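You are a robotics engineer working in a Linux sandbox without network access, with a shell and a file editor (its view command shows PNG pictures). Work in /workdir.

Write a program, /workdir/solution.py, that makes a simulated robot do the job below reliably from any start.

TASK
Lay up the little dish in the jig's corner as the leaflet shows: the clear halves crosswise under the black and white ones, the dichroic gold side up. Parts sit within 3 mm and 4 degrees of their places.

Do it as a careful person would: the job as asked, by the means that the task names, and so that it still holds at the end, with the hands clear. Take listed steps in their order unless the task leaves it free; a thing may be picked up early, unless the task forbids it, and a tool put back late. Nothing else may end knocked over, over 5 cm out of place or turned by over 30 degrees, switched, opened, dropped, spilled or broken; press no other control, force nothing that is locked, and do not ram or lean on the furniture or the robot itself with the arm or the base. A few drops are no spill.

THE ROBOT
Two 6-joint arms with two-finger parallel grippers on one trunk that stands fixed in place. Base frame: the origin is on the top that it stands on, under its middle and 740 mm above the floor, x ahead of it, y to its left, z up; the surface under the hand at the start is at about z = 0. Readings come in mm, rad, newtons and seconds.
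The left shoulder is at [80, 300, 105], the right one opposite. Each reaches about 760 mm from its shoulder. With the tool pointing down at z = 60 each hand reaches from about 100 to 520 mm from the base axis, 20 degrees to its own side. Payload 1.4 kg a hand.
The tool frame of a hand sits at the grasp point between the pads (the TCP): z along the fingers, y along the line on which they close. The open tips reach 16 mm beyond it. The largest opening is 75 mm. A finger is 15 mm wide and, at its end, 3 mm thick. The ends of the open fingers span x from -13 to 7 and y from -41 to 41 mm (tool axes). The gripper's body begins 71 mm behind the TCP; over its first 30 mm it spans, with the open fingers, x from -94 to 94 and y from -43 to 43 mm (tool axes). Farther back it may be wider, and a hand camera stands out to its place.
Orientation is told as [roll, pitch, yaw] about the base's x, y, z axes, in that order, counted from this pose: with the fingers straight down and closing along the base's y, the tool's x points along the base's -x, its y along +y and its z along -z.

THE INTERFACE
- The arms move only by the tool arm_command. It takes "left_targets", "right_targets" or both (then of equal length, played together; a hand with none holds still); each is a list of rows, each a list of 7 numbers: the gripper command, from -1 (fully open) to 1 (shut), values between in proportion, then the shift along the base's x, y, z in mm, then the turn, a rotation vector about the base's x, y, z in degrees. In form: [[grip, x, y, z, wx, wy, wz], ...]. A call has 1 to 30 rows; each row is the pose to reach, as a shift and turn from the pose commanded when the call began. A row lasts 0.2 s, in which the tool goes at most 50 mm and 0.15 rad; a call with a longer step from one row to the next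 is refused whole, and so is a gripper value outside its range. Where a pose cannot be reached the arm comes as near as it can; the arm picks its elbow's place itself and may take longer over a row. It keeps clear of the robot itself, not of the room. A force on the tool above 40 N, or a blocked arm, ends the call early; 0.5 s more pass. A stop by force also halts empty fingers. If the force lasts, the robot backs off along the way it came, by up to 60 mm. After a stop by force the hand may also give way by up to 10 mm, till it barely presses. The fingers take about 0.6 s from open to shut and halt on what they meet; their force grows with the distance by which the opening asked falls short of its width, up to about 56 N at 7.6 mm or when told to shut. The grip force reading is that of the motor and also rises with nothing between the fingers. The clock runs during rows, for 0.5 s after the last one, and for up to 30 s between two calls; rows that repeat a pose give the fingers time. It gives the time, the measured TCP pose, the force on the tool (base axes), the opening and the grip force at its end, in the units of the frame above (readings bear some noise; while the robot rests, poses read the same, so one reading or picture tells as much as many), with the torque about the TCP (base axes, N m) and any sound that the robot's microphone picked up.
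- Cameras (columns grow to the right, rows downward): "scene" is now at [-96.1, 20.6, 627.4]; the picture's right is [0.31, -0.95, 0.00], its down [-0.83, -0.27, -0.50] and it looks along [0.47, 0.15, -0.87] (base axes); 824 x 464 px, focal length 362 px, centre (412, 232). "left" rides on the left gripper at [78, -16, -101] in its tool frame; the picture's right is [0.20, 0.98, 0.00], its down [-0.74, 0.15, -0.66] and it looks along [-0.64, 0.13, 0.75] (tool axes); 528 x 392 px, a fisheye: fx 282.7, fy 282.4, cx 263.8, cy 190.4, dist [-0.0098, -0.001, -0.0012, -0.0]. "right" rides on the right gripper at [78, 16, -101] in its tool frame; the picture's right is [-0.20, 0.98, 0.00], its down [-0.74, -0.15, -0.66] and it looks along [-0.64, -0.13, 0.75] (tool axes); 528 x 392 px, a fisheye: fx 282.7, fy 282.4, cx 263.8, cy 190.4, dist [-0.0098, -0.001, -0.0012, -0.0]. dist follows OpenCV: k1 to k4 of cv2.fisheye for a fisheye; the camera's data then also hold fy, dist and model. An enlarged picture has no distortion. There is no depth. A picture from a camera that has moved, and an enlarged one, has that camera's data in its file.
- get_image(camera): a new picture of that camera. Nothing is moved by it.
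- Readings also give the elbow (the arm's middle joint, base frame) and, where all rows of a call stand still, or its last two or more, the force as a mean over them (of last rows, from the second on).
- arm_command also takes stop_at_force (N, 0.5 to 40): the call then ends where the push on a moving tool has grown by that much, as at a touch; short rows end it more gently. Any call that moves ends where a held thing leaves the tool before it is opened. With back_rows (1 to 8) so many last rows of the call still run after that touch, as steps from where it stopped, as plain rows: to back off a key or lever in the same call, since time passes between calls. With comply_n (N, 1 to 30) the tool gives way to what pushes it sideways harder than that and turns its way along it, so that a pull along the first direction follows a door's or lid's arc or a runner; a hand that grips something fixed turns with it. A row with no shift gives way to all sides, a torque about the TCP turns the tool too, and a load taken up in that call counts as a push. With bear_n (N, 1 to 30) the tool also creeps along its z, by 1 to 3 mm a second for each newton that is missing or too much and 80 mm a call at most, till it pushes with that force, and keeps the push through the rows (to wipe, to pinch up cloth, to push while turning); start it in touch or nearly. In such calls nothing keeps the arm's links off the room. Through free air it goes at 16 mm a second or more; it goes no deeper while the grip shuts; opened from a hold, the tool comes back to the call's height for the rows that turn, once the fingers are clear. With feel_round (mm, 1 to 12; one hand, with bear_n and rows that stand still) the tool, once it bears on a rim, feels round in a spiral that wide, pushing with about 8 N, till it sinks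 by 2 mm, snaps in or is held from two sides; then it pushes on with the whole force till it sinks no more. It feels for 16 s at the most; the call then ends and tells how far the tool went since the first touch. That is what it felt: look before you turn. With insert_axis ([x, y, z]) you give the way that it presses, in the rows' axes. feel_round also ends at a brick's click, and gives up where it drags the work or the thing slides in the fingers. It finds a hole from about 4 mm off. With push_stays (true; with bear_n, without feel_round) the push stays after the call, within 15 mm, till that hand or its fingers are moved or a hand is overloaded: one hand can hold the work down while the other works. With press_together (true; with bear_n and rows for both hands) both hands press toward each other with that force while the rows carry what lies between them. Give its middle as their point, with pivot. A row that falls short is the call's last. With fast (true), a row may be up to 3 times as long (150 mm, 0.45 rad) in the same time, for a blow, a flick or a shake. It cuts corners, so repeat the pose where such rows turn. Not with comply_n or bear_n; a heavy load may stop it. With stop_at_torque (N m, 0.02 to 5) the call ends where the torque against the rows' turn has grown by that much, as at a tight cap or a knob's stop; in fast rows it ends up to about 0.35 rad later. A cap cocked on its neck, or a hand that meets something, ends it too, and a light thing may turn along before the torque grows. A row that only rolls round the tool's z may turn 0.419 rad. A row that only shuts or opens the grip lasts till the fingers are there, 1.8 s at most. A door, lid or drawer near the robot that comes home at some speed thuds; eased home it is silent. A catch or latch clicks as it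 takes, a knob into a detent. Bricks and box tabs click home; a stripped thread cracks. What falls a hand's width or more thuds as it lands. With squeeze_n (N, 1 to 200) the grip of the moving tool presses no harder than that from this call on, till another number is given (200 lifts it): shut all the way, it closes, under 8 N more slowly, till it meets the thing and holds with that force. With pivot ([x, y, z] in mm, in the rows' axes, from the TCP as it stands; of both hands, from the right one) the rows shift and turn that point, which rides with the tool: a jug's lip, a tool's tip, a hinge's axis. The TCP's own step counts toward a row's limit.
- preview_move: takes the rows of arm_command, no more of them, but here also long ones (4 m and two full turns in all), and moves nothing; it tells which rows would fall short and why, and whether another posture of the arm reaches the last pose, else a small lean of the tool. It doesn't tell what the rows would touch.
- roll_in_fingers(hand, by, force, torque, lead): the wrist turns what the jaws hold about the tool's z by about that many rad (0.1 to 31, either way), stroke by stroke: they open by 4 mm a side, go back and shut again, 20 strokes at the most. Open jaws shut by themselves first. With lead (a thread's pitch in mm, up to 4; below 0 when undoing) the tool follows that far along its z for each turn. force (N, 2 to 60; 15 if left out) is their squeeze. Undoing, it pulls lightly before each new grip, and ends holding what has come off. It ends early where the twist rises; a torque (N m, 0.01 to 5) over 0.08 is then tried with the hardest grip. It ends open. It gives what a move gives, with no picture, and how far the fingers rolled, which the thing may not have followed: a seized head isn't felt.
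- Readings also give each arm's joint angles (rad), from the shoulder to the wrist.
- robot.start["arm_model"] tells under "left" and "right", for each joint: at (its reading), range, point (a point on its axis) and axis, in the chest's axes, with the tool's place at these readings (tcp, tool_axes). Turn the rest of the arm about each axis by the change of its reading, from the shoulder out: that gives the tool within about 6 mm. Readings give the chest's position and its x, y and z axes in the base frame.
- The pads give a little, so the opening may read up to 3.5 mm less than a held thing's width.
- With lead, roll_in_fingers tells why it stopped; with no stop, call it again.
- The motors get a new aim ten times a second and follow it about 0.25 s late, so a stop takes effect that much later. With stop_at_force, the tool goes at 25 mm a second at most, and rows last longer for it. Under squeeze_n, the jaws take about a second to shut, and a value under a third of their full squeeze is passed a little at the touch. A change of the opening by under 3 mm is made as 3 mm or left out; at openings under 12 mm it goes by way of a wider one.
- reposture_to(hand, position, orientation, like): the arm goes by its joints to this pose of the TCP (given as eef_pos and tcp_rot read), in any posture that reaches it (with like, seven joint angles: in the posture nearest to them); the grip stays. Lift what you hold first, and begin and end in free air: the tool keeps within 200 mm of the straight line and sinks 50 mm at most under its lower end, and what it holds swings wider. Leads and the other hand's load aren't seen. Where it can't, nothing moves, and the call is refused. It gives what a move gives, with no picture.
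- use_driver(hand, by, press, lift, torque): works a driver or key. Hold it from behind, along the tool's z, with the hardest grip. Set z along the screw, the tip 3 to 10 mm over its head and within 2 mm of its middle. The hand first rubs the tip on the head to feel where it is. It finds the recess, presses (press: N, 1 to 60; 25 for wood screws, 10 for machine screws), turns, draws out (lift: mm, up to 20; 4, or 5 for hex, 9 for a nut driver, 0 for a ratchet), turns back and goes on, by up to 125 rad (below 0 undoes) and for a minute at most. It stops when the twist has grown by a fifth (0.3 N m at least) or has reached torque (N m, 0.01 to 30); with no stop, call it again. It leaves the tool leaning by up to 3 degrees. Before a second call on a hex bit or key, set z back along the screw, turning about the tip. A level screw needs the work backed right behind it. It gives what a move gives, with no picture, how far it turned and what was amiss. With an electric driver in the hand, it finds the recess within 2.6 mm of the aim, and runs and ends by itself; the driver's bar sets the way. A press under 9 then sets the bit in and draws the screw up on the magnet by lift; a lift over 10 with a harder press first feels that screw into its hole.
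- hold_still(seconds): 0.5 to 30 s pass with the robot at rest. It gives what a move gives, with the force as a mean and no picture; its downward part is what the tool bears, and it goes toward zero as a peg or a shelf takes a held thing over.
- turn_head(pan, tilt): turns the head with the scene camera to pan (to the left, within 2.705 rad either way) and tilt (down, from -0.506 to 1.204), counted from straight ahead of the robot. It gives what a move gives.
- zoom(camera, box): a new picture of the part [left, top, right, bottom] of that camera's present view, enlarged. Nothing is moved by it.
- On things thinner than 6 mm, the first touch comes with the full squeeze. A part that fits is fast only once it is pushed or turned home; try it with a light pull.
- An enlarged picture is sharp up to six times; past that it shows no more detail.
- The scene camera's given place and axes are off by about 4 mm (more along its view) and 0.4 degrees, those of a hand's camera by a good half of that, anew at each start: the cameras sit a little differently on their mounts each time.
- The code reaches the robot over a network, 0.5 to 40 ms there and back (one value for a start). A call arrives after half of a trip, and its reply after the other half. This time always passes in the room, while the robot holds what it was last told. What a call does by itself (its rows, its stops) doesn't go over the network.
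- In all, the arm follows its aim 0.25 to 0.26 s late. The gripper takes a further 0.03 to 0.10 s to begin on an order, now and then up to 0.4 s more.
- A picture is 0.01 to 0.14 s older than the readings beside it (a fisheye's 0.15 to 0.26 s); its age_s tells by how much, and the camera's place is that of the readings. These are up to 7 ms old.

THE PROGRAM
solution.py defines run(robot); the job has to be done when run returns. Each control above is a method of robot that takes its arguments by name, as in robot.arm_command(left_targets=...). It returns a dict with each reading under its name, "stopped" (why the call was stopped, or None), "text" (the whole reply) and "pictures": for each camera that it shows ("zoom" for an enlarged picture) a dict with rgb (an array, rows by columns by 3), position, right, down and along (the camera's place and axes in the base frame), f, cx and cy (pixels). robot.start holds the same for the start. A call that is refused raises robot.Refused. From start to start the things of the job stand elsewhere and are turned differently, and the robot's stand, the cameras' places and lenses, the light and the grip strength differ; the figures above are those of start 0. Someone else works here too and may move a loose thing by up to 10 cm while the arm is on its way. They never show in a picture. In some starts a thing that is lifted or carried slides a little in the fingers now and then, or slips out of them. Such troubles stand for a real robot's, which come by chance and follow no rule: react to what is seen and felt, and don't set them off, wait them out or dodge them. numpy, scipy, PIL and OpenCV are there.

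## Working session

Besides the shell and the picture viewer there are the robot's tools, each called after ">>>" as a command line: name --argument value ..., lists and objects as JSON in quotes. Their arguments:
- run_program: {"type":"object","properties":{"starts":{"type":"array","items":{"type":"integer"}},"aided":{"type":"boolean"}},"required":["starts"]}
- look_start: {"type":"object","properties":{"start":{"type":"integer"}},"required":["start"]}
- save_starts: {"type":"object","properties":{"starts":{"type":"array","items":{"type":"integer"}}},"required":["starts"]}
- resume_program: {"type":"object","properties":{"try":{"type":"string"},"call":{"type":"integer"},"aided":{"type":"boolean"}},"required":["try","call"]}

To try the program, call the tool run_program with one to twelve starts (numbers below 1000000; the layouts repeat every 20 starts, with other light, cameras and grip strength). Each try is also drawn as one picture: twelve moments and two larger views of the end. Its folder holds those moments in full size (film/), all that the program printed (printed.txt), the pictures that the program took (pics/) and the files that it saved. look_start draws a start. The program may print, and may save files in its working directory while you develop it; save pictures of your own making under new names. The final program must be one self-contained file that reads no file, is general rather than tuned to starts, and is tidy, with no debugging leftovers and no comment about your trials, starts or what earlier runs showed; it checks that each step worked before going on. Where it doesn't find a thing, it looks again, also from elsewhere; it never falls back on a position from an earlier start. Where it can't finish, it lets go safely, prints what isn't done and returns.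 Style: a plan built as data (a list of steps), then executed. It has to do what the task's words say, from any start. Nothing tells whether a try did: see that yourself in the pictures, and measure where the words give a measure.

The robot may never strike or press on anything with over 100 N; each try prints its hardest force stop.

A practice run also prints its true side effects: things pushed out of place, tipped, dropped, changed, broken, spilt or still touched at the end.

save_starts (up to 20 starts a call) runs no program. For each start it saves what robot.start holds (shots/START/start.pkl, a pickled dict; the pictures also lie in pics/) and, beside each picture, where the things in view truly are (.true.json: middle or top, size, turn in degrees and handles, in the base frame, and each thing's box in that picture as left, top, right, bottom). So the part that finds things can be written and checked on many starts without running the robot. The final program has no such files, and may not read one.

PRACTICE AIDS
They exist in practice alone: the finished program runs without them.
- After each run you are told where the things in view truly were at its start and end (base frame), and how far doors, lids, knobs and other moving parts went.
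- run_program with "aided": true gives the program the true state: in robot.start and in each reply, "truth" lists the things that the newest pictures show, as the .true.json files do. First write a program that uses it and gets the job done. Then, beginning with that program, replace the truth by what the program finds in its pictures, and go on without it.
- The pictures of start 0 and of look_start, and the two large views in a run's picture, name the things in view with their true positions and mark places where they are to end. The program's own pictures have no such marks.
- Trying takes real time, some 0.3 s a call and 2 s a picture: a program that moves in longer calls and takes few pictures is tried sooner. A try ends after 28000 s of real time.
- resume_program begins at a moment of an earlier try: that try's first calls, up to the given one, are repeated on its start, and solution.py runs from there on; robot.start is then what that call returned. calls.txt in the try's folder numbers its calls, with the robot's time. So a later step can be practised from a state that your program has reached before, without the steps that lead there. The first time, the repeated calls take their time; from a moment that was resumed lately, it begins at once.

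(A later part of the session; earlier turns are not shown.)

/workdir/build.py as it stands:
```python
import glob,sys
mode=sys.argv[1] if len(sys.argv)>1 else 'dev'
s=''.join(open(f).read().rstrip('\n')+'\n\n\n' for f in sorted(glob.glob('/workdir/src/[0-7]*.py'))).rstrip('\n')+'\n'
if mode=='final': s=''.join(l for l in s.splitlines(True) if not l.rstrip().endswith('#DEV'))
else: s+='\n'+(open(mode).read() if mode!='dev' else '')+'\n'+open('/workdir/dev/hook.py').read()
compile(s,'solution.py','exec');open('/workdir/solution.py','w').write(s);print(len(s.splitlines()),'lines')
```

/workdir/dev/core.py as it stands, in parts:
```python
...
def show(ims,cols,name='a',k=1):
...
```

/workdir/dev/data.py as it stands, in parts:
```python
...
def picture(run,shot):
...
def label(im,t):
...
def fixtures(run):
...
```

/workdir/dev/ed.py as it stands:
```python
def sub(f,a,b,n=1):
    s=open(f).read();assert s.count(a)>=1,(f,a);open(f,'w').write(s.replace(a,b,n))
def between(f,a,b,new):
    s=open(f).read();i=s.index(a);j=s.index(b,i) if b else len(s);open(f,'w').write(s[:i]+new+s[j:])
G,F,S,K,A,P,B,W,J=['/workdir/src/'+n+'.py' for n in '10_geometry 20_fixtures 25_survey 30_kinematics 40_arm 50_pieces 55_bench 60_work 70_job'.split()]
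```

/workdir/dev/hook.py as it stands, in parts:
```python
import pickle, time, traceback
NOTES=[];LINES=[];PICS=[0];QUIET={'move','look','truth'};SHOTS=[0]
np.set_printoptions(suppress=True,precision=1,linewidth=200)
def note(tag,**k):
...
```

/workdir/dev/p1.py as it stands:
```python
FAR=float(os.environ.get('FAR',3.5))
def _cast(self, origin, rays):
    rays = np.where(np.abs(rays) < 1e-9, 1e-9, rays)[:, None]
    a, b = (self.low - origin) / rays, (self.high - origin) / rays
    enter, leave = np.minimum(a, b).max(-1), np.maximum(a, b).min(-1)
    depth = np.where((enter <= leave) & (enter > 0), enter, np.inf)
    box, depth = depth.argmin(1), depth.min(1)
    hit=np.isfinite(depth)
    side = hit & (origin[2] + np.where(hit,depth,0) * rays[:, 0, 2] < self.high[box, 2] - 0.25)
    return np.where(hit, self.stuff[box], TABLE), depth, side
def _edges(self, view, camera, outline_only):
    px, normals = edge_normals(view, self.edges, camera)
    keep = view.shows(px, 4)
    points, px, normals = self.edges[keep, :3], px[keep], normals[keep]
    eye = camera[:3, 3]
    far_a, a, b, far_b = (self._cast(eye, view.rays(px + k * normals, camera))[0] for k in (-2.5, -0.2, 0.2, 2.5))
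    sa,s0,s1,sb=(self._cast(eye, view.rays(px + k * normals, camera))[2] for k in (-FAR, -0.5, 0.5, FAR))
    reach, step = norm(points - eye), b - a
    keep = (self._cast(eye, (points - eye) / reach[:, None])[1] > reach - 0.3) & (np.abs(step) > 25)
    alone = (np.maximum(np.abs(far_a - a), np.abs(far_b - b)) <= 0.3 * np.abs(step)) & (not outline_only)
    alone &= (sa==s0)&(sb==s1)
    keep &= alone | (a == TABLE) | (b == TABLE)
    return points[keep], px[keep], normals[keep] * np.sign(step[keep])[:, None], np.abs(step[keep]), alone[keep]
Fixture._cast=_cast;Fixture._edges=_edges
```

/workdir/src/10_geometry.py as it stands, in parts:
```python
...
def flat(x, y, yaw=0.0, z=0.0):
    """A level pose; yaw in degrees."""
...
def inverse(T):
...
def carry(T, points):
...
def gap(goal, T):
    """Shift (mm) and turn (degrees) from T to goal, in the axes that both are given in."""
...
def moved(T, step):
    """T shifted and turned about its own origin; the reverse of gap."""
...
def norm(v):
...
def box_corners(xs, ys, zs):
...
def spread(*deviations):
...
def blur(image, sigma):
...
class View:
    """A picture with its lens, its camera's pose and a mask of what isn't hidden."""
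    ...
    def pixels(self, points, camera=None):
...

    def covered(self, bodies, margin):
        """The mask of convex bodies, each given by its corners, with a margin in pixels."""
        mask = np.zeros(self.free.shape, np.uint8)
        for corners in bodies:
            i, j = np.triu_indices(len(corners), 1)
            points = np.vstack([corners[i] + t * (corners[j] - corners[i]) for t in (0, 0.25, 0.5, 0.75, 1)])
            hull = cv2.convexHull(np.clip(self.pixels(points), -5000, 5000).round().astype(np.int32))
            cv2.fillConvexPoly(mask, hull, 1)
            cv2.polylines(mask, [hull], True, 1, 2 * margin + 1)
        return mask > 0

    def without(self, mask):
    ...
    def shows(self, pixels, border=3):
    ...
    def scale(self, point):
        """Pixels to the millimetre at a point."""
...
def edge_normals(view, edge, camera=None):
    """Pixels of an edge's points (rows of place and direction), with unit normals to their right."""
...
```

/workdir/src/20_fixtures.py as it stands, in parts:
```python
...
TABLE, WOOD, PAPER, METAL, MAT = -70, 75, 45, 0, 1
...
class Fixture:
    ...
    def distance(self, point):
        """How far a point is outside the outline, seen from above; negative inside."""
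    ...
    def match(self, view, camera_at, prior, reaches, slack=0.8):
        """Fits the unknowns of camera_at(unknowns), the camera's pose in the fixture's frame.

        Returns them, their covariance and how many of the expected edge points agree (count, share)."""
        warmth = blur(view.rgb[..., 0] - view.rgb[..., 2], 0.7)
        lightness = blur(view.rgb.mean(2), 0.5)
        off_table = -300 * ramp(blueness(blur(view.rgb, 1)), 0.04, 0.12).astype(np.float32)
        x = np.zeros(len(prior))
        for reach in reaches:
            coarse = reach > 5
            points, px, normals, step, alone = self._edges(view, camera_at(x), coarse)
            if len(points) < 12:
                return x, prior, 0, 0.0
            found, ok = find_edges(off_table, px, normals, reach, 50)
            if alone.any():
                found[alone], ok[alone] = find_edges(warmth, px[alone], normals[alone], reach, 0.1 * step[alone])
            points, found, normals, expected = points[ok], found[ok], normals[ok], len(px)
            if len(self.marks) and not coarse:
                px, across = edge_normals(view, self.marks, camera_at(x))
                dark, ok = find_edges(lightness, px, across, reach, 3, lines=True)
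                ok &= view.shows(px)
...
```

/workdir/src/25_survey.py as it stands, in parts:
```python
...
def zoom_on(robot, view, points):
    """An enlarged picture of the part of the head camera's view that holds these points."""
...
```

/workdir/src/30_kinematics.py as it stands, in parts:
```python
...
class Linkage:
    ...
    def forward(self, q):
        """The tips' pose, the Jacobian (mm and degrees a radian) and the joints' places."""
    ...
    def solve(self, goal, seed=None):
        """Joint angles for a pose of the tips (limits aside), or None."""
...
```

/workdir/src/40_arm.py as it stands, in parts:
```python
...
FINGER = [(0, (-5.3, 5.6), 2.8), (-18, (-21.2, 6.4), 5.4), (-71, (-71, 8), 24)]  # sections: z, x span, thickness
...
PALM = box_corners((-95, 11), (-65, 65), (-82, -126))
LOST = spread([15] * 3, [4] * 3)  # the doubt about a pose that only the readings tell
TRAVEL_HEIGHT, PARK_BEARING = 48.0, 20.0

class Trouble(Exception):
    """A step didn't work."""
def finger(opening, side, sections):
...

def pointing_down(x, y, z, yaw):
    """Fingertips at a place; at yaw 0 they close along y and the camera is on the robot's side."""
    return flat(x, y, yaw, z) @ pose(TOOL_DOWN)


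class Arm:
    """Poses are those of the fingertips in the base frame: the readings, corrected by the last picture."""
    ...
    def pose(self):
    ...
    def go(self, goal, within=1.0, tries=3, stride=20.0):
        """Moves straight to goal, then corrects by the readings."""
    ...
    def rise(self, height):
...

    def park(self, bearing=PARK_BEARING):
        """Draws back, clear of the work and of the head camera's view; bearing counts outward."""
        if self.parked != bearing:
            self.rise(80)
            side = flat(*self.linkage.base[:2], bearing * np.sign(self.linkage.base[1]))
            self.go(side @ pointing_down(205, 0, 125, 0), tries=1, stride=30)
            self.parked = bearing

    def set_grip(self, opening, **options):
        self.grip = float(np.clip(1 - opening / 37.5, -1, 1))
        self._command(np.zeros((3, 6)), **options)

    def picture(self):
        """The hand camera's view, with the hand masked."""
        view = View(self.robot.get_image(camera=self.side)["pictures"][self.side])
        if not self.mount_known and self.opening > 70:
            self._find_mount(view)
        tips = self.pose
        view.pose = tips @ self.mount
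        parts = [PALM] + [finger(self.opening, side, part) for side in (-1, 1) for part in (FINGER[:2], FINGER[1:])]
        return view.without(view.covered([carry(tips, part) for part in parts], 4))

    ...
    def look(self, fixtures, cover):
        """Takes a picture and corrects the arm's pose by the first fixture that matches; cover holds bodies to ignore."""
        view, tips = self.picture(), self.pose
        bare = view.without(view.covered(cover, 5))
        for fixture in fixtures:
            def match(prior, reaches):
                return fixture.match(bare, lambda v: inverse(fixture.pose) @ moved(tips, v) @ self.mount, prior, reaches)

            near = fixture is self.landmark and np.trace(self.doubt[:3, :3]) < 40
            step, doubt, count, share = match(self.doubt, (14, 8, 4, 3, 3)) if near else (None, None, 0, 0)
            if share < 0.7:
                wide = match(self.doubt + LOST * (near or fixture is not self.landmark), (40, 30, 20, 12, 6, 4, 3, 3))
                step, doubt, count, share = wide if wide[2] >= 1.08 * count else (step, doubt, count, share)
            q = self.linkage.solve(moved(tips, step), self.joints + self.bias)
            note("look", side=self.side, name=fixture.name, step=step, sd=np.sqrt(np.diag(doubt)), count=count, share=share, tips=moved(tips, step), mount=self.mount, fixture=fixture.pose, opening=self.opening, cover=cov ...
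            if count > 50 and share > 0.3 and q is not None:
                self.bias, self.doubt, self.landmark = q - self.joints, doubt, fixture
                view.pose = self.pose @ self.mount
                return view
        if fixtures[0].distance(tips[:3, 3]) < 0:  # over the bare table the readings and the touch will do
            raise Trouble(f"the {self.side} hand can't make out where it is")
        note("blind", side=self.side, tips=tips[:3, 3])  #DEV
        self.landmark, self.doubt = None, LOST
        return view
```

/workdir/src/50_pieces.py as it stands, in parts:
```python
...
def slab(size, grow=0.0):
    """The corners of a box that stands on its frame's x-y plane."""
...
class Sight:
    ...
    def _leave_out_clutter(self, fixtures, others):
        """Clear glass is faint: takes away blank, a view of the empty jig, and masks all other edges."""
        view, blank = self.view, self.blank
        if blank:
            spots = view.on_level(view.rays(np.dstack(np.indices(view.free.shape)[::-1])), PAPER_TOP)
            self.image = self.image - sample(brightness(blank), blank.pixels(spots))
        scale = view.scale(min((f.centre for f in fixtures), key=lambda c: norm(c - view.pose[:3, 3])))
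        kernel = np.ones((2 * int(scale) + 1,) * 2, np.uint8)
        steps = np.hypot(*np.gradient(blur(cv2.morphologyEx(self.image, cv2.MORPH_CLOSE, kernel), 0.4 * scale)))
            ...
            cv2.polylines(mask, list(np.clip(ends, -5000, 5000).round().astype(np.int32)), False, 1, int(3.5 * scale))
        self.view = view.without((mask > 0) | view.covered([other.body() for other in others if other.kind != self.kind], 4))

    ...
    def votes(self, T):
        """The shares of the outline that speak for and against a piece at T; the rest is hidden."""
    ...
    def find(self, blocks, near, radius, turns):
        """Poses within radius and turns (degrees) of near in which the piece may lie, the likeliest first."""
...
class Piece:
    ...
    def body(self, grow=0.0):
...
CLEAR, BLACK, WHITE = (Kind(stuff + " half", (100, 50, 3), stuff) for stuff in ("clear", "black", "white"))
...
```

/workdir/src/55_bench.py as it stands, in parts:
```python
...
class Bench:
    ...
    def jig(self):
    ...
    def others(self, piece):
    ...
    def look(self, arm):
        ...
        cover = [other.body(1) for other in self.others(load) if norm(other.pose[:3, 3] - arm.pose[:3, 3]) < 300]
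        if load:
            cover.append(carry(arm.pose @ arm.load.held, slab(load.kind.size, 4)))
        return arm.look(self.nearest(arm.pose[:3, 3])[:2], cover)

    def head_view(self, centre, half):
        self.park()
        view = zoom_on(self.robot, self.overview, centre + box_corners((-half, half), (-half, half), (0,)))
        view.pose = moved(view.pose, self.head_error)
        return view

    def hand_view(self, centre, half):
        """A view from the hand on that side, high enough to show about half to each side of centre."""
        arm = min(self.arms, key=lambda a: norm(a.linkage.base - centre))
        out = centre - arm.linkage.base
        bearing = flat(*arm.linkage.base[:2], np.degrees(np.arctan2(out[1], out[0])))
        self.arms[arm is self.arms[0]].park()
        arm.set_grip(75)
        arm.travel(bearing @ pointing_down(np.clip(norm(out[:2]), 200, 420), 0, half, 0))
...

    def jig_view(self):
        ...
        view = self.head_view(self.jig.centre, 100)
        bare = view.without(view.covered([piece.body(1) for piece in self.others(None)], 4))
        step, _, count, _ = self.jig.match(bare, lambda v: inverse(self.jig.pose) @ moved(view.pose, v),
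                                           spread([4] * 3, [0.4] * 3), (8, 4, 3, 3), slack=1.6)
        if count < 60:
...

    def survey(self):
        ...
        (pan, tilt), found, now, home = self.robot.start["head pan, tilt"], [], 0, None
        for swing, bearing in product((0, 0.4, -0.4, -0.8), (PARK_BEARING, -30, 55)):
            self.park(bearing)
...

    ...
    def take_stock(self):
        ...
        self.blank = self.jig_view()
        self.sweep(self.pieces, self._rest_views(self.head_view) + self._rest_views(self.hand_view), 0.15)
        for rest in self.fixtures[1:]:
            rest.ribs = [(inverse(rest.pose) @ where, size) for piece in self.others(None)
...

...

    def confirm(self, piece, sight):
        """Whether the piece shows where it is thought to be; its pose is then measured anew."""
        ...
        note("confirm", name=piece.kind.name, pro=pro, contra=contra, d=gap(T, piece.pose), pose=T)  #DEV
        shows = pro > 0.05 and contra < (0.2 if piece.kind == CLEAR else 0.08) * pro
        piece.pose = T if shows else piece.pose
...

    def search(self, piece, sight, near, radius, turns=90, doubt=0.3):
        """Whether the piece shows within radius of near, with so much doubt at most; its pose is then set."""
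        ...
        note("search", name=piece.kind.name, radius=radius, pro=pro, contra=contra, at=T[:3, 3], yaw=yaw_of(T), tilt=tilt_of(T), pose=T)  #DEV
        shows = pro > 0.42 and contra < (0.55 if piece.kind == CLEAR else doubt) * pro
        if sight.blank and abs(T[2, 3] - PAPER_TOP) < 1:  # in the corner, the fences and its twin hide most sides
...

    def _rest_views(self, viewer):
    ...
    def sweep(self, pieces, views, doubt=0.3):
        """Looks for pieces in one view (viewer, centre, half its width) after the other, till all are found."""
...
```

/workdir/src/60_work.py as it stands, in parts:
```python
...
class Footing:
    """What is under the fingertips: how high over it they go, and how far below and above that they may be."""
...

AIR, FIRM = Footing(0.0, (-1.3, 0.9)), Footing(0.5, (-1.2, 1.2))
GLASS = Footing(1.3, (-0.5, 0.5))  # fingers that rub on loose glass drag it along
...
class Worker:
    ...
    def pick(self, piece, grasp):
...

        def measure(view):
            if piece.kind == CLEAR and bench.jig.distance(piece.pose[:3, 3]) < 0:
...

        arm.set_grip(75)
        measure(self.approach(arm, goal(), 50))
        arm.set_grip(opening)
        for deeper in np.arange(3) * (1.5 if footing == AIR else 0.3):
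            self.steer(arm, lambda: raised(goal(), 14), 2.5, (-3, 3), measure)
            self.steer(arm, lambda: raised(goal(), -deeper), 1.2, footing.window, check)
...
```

View /workdir/dev/a.png

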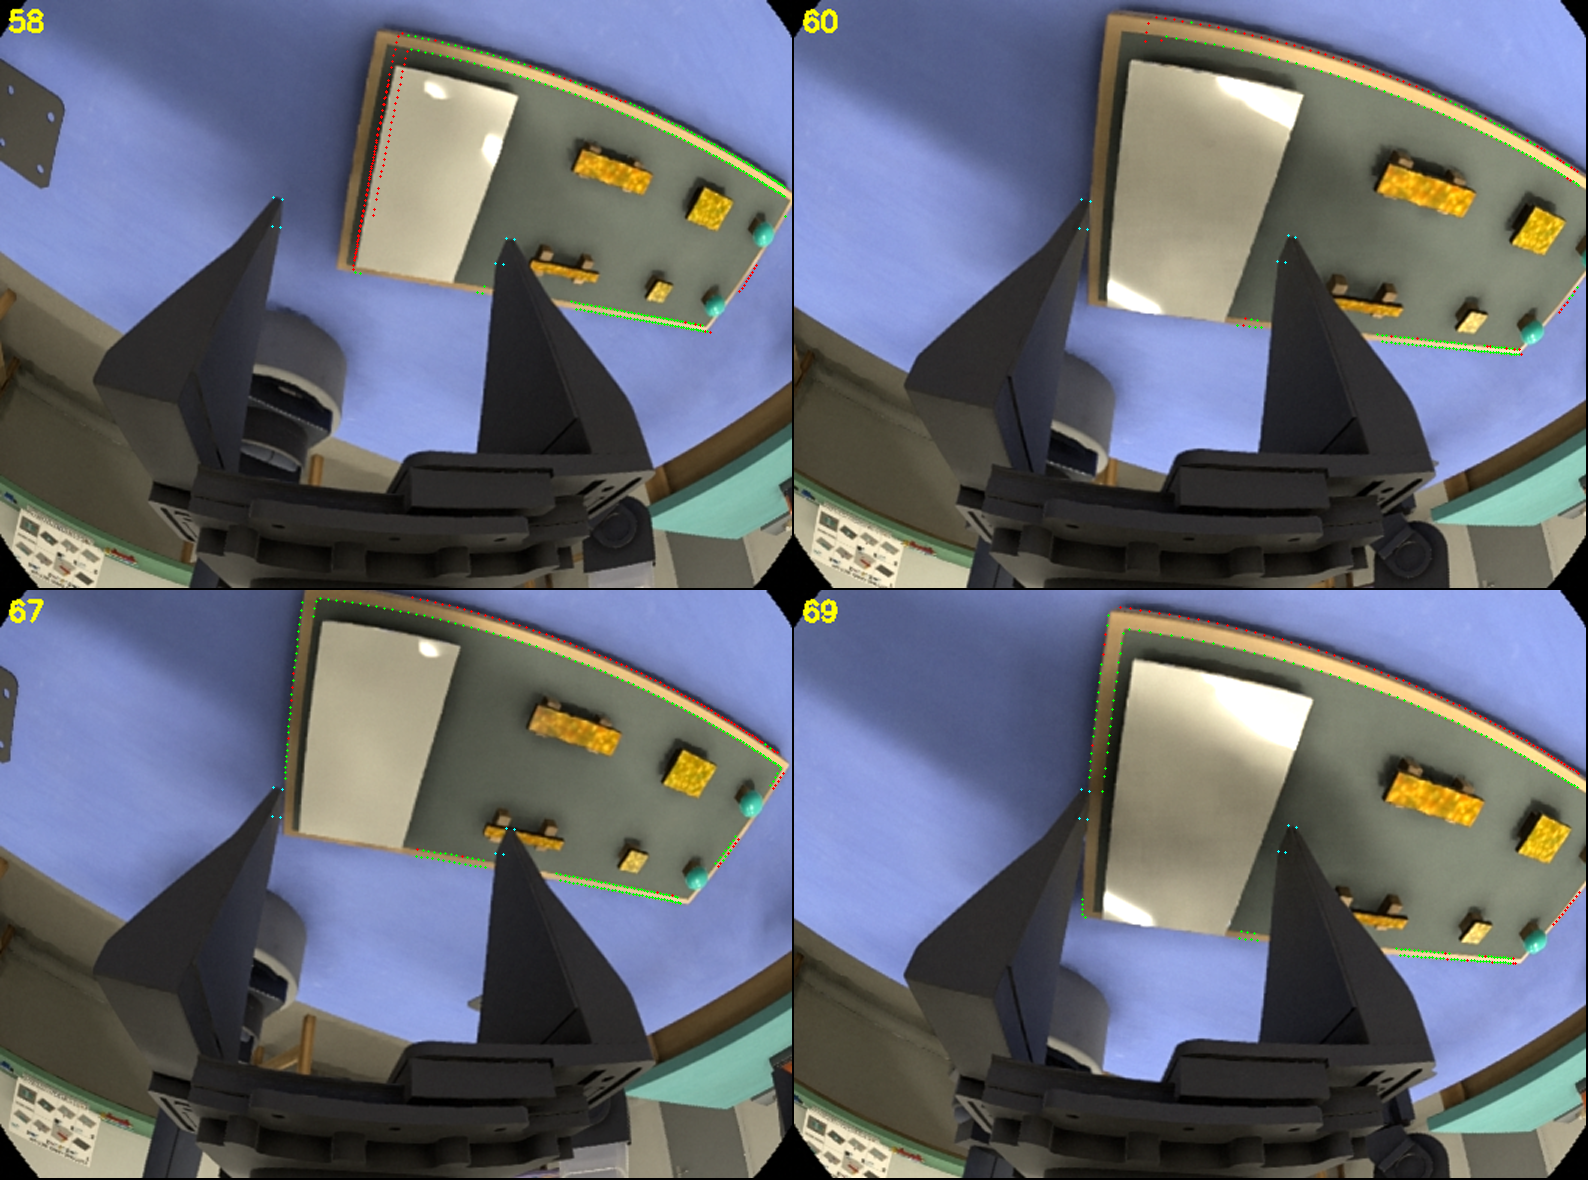

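```bash
cd /workdir && cp -r src src_bak_017 && cat > /tmp/e1.py <<'EOF'
exec(open('/workdir/dev/ed.py').read())
sub(G,'''    def covered(self, bodies, margin):''','''    def covered(self, bodies, margin, camera=None):''')
sub(G,'''np.clip(self.pixels(points), -5000, 5000)''','''np.clip(self.pixels(points, camera), -5000, 5000)''')
between(F,'    def _cast(','        warmth = blur(','''    def _cast(self, origin, rays):
        """What stuff each ray meets, how far away, and whether on an upright face."""
        rays = np.where(np.abs(rays) < 1e-9, 1e-9, rays)
        a, b = (self.low - origin) / rays[:, None], (self.high - origin) / rays[:, None]
        enter, leave = np.minimum(a, b).max(-1), np.maximum(a, b).min(-1)
        depths = np.where((enter <= leave) & (enter > 0), enter, np.inf)
        box, depth = depths.argmin(1), depths.min(1)
        met = np.isfinite(depth)
        return np.where(met, self.stuff[box], TABLE), depth, met & (origin[2] + depth * rays[:, 2] < self.high[box, 2] - 0.25)

    def _edges(self, view, camera, outline_only):
        """The edge points that a camera at this pose (in the fixture's frame) should see, their pixels, normals and
        steps in colour, and which of them stand alone; the others are on the outline against the table."""
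        px, normals = edge_normals(view, self.edges, camera)
        keep = view.shows(px, 4)
        points, px, normals = self.edges[keep, :3], px[keep], normals[keep]
        eye = camera[:3, 3]
        (far_a, a, b, far_b), _, upright = zip(*(self._cast(eye, view.rays(px + k * normals, camera)) for k in (-2.5, -0.2, 0.2, 2.5)))
        reach, step = norm(points - eye), b - a
        keep = (self._cast(eye, (points - eye) / reach[:, None])[1] > reach - 0.3) & (np.abs(step) > 25)
        alone = (np.maximum(np.abs(far_a - a), np.abs(far_b - b)) <= 0.3 * np.abs(step)) & (not outline_only)
        alone &= (upright[0] == upright[1]) & (upright[2] == upright[3])
        keep &= alone | (a == TABLE) | (b == TABLE)
        return points[keep], px[keep], normals[keep] * np.sign(step[keep])[:, None], np.abs(step[keep]), alone[keep]

    def match(self, view, camera_at, prior, reaches, slack=0.8, cover=()):
        """Fits the unknowns of camera_at(unknowns), the camera's pose in the fixture's frame; cover holds bodies to ignore.

        Returns the unknowns, their covariance and how many of the expected edge points agree (count, share)."""
''')
sub(F,'''            coarse = reach > 5
''','''            coarse = reach > 5
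            if len(cover) and not coarse:
                view, cover = view.without(view.covered(cover, 5, self.pose @ camera_at(x))), ()
''')
sub(A,'''        bare = view.without(view.covered(cover, 5))
''','''        bare = view.without(view.covered([carry(tips @ self.load.held, slab(self.load.piece.kind.size, 4))], 5)) if self.load else view
''')
sub(A,'''moved(tips, v) @ self.mount, prior, reaches)''','''moved(tips, v) @ self.mount, prior, reaches, cover=cover)''')
sub(A,'opening=self.opening, cover=cover)  #DEV','opening=self.opening, cover=cover + ([carry(moved(tips, step) @ self.load.held, slab(self.load.piece.kind.size, 4))] if self.load else []))  #DEV')
sub(B,'''        if load:
            cover.append(carry(arm.pose @ arm.load.held, slab(load.kind.size, 4)))
''','')
sub(B,'''        bare = view.without(view.covered([piece.body(1) for piece in self.others(None)], 4))
        step, _, count, _ = self.jig.match(bare, lambda v: inverse(self.jig.pose) @ moved(view.pose, v),
                                           spread([4] * 3, [0.4] * 3), (8, 4, 3, 3), slack=1.6)''','''        step, _, count, _ = self.jig.match(view, lambda v: inverse(self.jig.pose) @ moved(view.pose, v), spread([4] * 3, [0.4] * 3),
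                                           (8, 4, 3, 3), 1.6, [piece.body(1) for piece in self.others(None)])''')
# arms as bodies
sub(A,"TRAVEL_HEIGHT, PARK_BEARING = 48.0, 20.0","LINK_END = box_corners(*[(-40, 40)] * 3)\nTRAVEL_HEIGHT = 48.0\nPARK_BEARINGS = (20, -30, 55)  # outward from straight ahead; the first is the usual one")
sub(A,'''def pointing_down(''','''def hand_parts(opening):
    return [PALM] + [finger(opening, side, part) for side in (-1, 1) for part in (FINGER[:2], FINGER[1:])]


def pointing_down(''')
between(A,'    def park(self','    def set_grip(','''    def parking(self, bearing):
        return flat(*self.linkage.base[:2], bearing * np.sign(self.linkage.base[1])) @ pointing_down(205, 0, 125, 0)

    def park(self, bearing=PARK_BEARINGS[0]):
        """Draws back, clear of the work."""
        if self.parked != bearing:
            self.rise(80)
            self.go(self.parking(bearing), tries=1, stride=30)
            self.parked = bearing

    def bodies(self, tips):
        """Convex bodies that hold the arm, with its fingertips at a pose."""
        joints = self.linkage.forward(self.linkage.solve(tips))[2]
        links = [np.vstack([a + LINK_END, b + LINK_END]) for a, b in zip(joints, joints[1:])]
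        camera = np.vstack([carry(self.mount, 0.6 * LINK_END), PALM])
        return links + [carry(tips, part) for part in (camera, *hand_parts(self.opening))]

''')
sub(A,'''        parts = [PALM] + [finger(self.opening, side, part) for side in (-1, 1) for part in (FINGER[:2], FINGER[1:])]
        return view.without(view.covered([carry(tips, part) for part in parts], 4))''','''        return view.without(view.covered([carry(tips, part) for part in hand_parts(self.opening)], 4))''')
sub(B,"def park(self, bearing=PARK_BEARING):","def park(self, bearing=PARK_BEARINGS[0]):")
sub(B,"(PARK_BEARING, -30, 55)","PARK_BEARINGS")
between(B,'    def head_view(','    def hand_view(','''    def head_view(self, centre, half):
        """A close view from the head of half to each side of centre, the arms parked where they hide least of it."""
        area = centre + box_corners((-half, half), (-half, half), (0,))
        wanted = self.overview.covered([area], 0)
        for arm in self.arms:
            hidden = [(self.overview.covered(arm.bodies(arm.parking(b)), 0) & wanted).sum() for b in PARK_BEARINGS]
            note("hidden", side=arm.side, share=100 * np.array(hidden) / max(1, wanted.sum()))  #DEV
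            arm.park(PARK_BEARINGS[np.maximum(hidden, 0.15 * wanted.sum()).argmin()])
        view = zoom_on(self.robot, self.overview, area)
        view.pose = moved(view.pose, self.head_error)
        return view.without(view.covered([body for arm in self.arms for body in arm.bodies(arm.pose)], 2))

''')
EOF
python3 /tmp/e1.py; sed -i "s/QUIET={'move','look','truth'}/QUIET={'move','look','truth','hidden'}/" dev/hook.py
cat > dev/t35.py <<'EOF'
exec(open('/workdir/dev/data.py').read())
class R: pass
ims=[]
for run,st,shots in(('017_start37',17,(1,6)),('017_start47',7,(1,6))):
    r=R();r.start=pickle.load(open(f'/workdir/shots/{st}/start.pkl','rb'))
    arms=[Arm(r,s) for s in('left','right')]
    for s in shots:
        v=View(picture(run,s));m=v.covered([b for a in arms for b in a.bodies(a.parking(20))],2)
        im=label(v.rgb,s);im[m^cv2.erode(m.astype(np.uint8),np.ones((3,3))).astype(bool)]=(255,0,0);ims.append(im)
show(ims,2)
EOF
ls shots | head -30; python3 dev/t35.py
```

```text
0
1
10
11
12
13
14
15
16
17
18
19
2
3
4
5
6
7
8
9
```

View /workdir/dev/a.png

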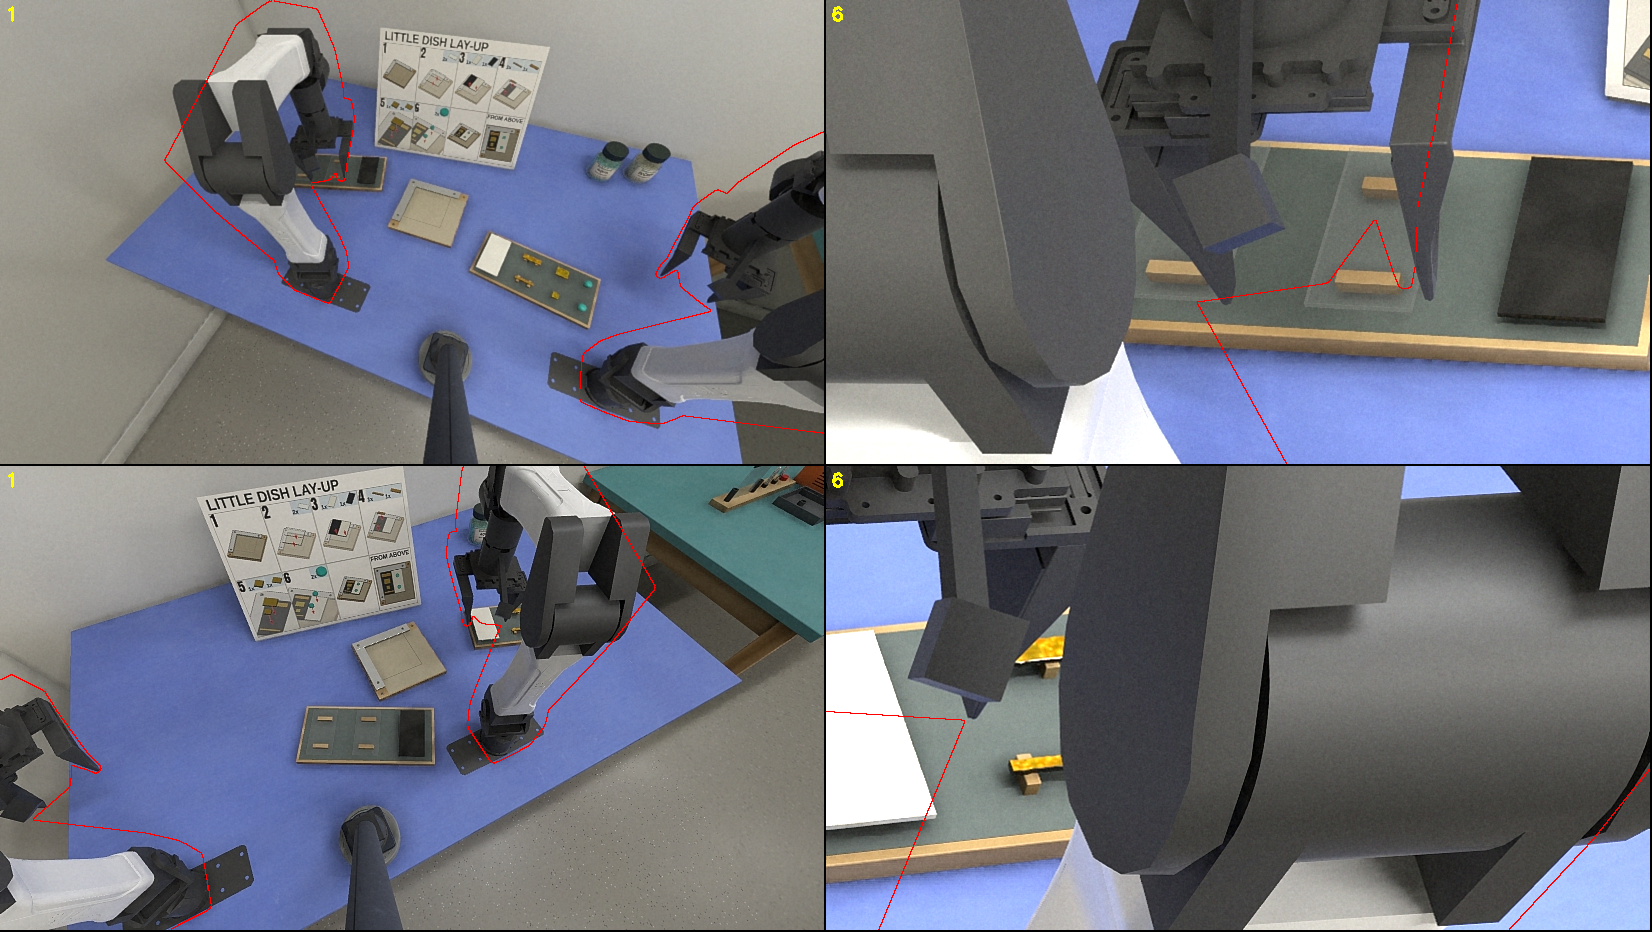

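```bash
cd /workdir && cat > /tmp/e2.py <<'EOF'
exec(open('/workdir/dev/ed.py').read())
sub(B,"for body in arm.bodies(arm.pose)], 2))","for body in arm.bodies(arm.pose)], int(10 * view.scale(centre))))")
sub(P,'''        self.view = view.without((mask > 0) | view.covered(''','''        self.view = view.without((mask > 0) | ~self.ground | view.covered(''')
sub(B,'''        shows = pro > 0.42 and contra < (0.55 if piece.kind == CLEAR else doubt) * pro''','''        shows = pro > 0.42 and contra < (min(0.55, 2 * doubt) if piece.kind == CLEAR else doubt) * pro''')
between(B,'        self.sweep(self.pieces, self._rest_views','        for rest in self.fixtures[1:]:','''        views = self._rest_views(self.head_view) + self._rest_views(self.hand_view)
        for doubt in (0.15, 0.3):
            self.sweep([piece for piece in self.pieces if piece.pose is None], views, doubt)
''')
between(W,'        def measure(view):','        arm.set_grip(75)\n        measure','''        def find(sight):
            if not bench.search(piece, sight, piece.pose, radius, 12, 0.55):
                raise Trouble(f"the {piece.kind.name} isn't where it was")

        def check(view):
            sight = bench.sight(piece, view)
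            pro, contra = sight.votes(piece.pose)
            if contra > max(pro, 0.3) and not faint:
                find(sight)

        def measure(view, otherwise=check):
            if not (faint or bench.confirm(piece, bench.sight(piece, view))):
                otherwise(view)

''')
EOF
sed -n '/def pick/,/def measure_load/p' src/60_work.py | head -5
```

```text
    def pick(self, piece, grasp):
        arm, bench, footing = grasp.arm, self.bench, grasp.footing
        piece.pose = grasp.source
        radius = 12 if bench.nearest(piece.pose[:3, 3])[0].distance(piece.pose[:3, 3]) < 0 else 35
        opening = min(75, grasp.width + 2 * grasp.gap)
```

```bash
cd /workdir && cat > /tmp/e2.py <<'EOF'
exec(open('/workdir/dev/ed.py').read())
sub(B,"for body in arm.bodies(arm.pose)], 2))","for body in arm.bodies(arm.pose)], int(10 * view.scale(centre))))")
sub(P,'''        self.view = view.without((mask > 0) | view.covered(''','''        self.view = view.without((mask > 0) | ~self.ground | view.covered(''')
sub(B,'''        shows = pro > 0.42 and contra < (0.55 if piece.kind == CLEAR else doubt) * pro''','''        shows = pro > 0.42 and contra < (min(0.55, 2 * doubt) if piece.kind == CLEAR else doubt) * pro''')
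between(B,'        self.sweep(self.pieces, self._rest_views','        for rest in self.fixtures[1:]:','''        views = self._rest_views(self.head_view) + self._rest_views(self.hand_view)
        for doubt in (0.15, 0.3):
            self.sweep([piece for piece in self.pieces if piece.pose is None], views, doubt)
''')
sub(B,"def confirm(self, piece, sight):","def confirm(self, piece, sight, doubt=0.08):")
sub(B,"(0.2 if piece.kind == CLEAR else 0.08) * pro","(0.2 if piece.kind == CLEAR else doubt) * pro")
between(W,'        def measure(view):','        arm.set_grip(75)\n        measure','''        def measure(view):
            sight = bench.sight(piece, view)
            if not (faint or bench.confirm(piece, sight) or bench.search(piece, sight, piece.pose, radius, 12, 0.55)):
                raise Trouble(f"the {piece.kind.name} isn't where it was")
            if norm(gap(piece.pose, grasp.source)) > radius:
                raise Trouble(f"the {piece.kind.name} has moved")

        def check(view):
            pro, contra = bench.sight(piece, view).votes(piece.pose)
            if contra > max(pro, 0.3):
                measure(view)

        def refine(view):
            if faint or not bench.confirm(piece, bench.sight(piece, view), 0.25):
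                check(view)

''')
sub(W,"        opening = min(75, grasp.width + 2 * grasp.gap)\n","        opening = min(75, grasp.width + 2 * grasp.gap)\n        faint = piece.kind == CLEAR and bench.jig.distance(piece.pose[:3, 3]) < 0  # among the jig's lines only the head makes it out\n")
sub(W,"2.5, (-3, 3), measure)","2.5, (-3, 3), refine)")
EOF
python3 /tmp/e2.py; python3 build.py; cat dev/t19.py; python3 dev/t34.py '01[367]_*' & python3 dev/t33.py '01[67]_*'; wait
```

```text
1691 lines
exec(open('/workdir/dev/core.py').read())
D=pickle.load(open('/workdir/dev/layouts.pkl','rb'))
LOG=[]
def note(tag,**k): LOG.append((tag,k))
class R:
    def __init__(s,n): s.start=pickle.load(open(f'/workdir/shots/{n}/start.pkl','rb'))
def fake(n):
    job=Job(R(n),make_plan());b=job.bench;j,sh,off=D[n]
    b.fixtures=[Fixture('jig',JIG_BOXES,flat(min((390,340),key=lambda v:abs(v-j[0]-59)),round((j[1]+59)/50)*50,-90),JIG_MARKS)]+[Fixture('rest',REST_BOXES,flat(*x['centre'][:2],x['yaw'])) for x in(sh,off)]
    at=[(1,0,0,90),(1,-90,0,90),(1,90,0,90),(2,-100,0,90),(2,-18,30,0),(2,-18,-30,0),(2,52,30,0),(2,52,-30,0),(2,108,30,0),(2,108,-30,0)]
    for s,(i,*a) in zip(job.plan,at): s.piece.pose=b.fixtures[i].pose@flat(*a,19)
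    for r in b.fixtures[1:]: r.ribs=[(inverse(r.pose)@w,z) for p in b.pieces if r.distance(p.pose[:3,3])<0 for w,z in p.kind.ribs_under(p.pose)]
    return job
if __name__=='__main__':
  for n in range(20):
    job=fake(n);w=job.worker;out=[];t0=time.time()
    for s in job.plan:
        g=w.plan_carry(s.piece,s.piece.pose,job.landing(s));k=LOG[-1][1] if g else None
        o=(g.arm.side[0].upper()+''.join(f'{a[0]}{k[a]:g}' for a in('shift','angle','lean') if k[a])+('g' if k['gap']<8 else '')) if g else '--'
        if not g:
            job.bench.spots_on_table=lambda k:np.zeros((0,3));t1=time.time();g=w.plan_aside(s.piece,job.landing(s))
            o+=(f'[{g.arm.side[0]}{carry(inverse(job.bench.fixtures[2].pose),g.target[:3,3])[:2].round()}{LOG[-1][1]["side"][0]}l{LOG[-1][1]["lean"]}]' if g else 'NONE')+f'{time.time()-t1:.0f}s'
        s.piece.pose=job.landing(s)
        if s.kind.is_half:
            for ax in(0,1):
                p=w.plan_push(s.piece,job.bench.jig.pose[:3,:3]@OUTWARD[ax]);o+=('x' if p is None else p[0].side[0]+(f'{tilt_of(p[1]):.0f}' if tilt_of(p[1])>1 else ''))
        s.piece.pose=job.bench.jig.pose@PLAY@flat(*s.place);out.append(o)
    print(n,job.bench.jig.pose[:2,3],*out,f'{time.time()-t0:.0f}s')
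75 logged 0.89 +- 1.92, refit -0.35 +- 1.97 [-10.29  -2.64  -1.35  -0.19   0.76   1.68   8.09]
jig 77 mean [0.76 0.45 0.24] p90 [1.33 0.96 0.52] max [2.64 1.82 1.06] share 0.79 shift -0.17
rest 166 mean [1.04 0.8  0.62] p90 [2.01 2.07 1.42] max [6.49 4.19 4.4 ] share 0.83 shift -1.32
```

```bash
cd /workdir && python3 - <<'EOF'
exec(open('/workdir/dev/ed.py').read())
sub(W,"Footing(0.0, (-1.3, 0.9))","Footing(-0.8, (-1.1, 1.0))")
EOF
python3 build.py; cat dev/res.py
```

```text
1691 lines
"""summary of a batch: python3 dev/res.py 012"""
import glob,sys,pickle,os,numpy as np
from collections import Counter
for d in sorted(glob.glob(f'/workdir/runs/{sys.argv[1]}_*')):
    if not os.path.exists(d+'/notes.pkl'): print(d,'no notes',os.listdir(d));continue
    N=pickle.load(open(d+'/notes.pkl','rb'));c=Counter(t for t,k in N)
    print(os.path.basename(d),'calls',N[-1][1]['call'],'pics',N[-1][1]['shot'],'grips',c['gripped'],'pushes',c['pushed'],'|',*[f"{k['call']}:{k['why']};" for t,k in N if t=='TROUBLE'])
```

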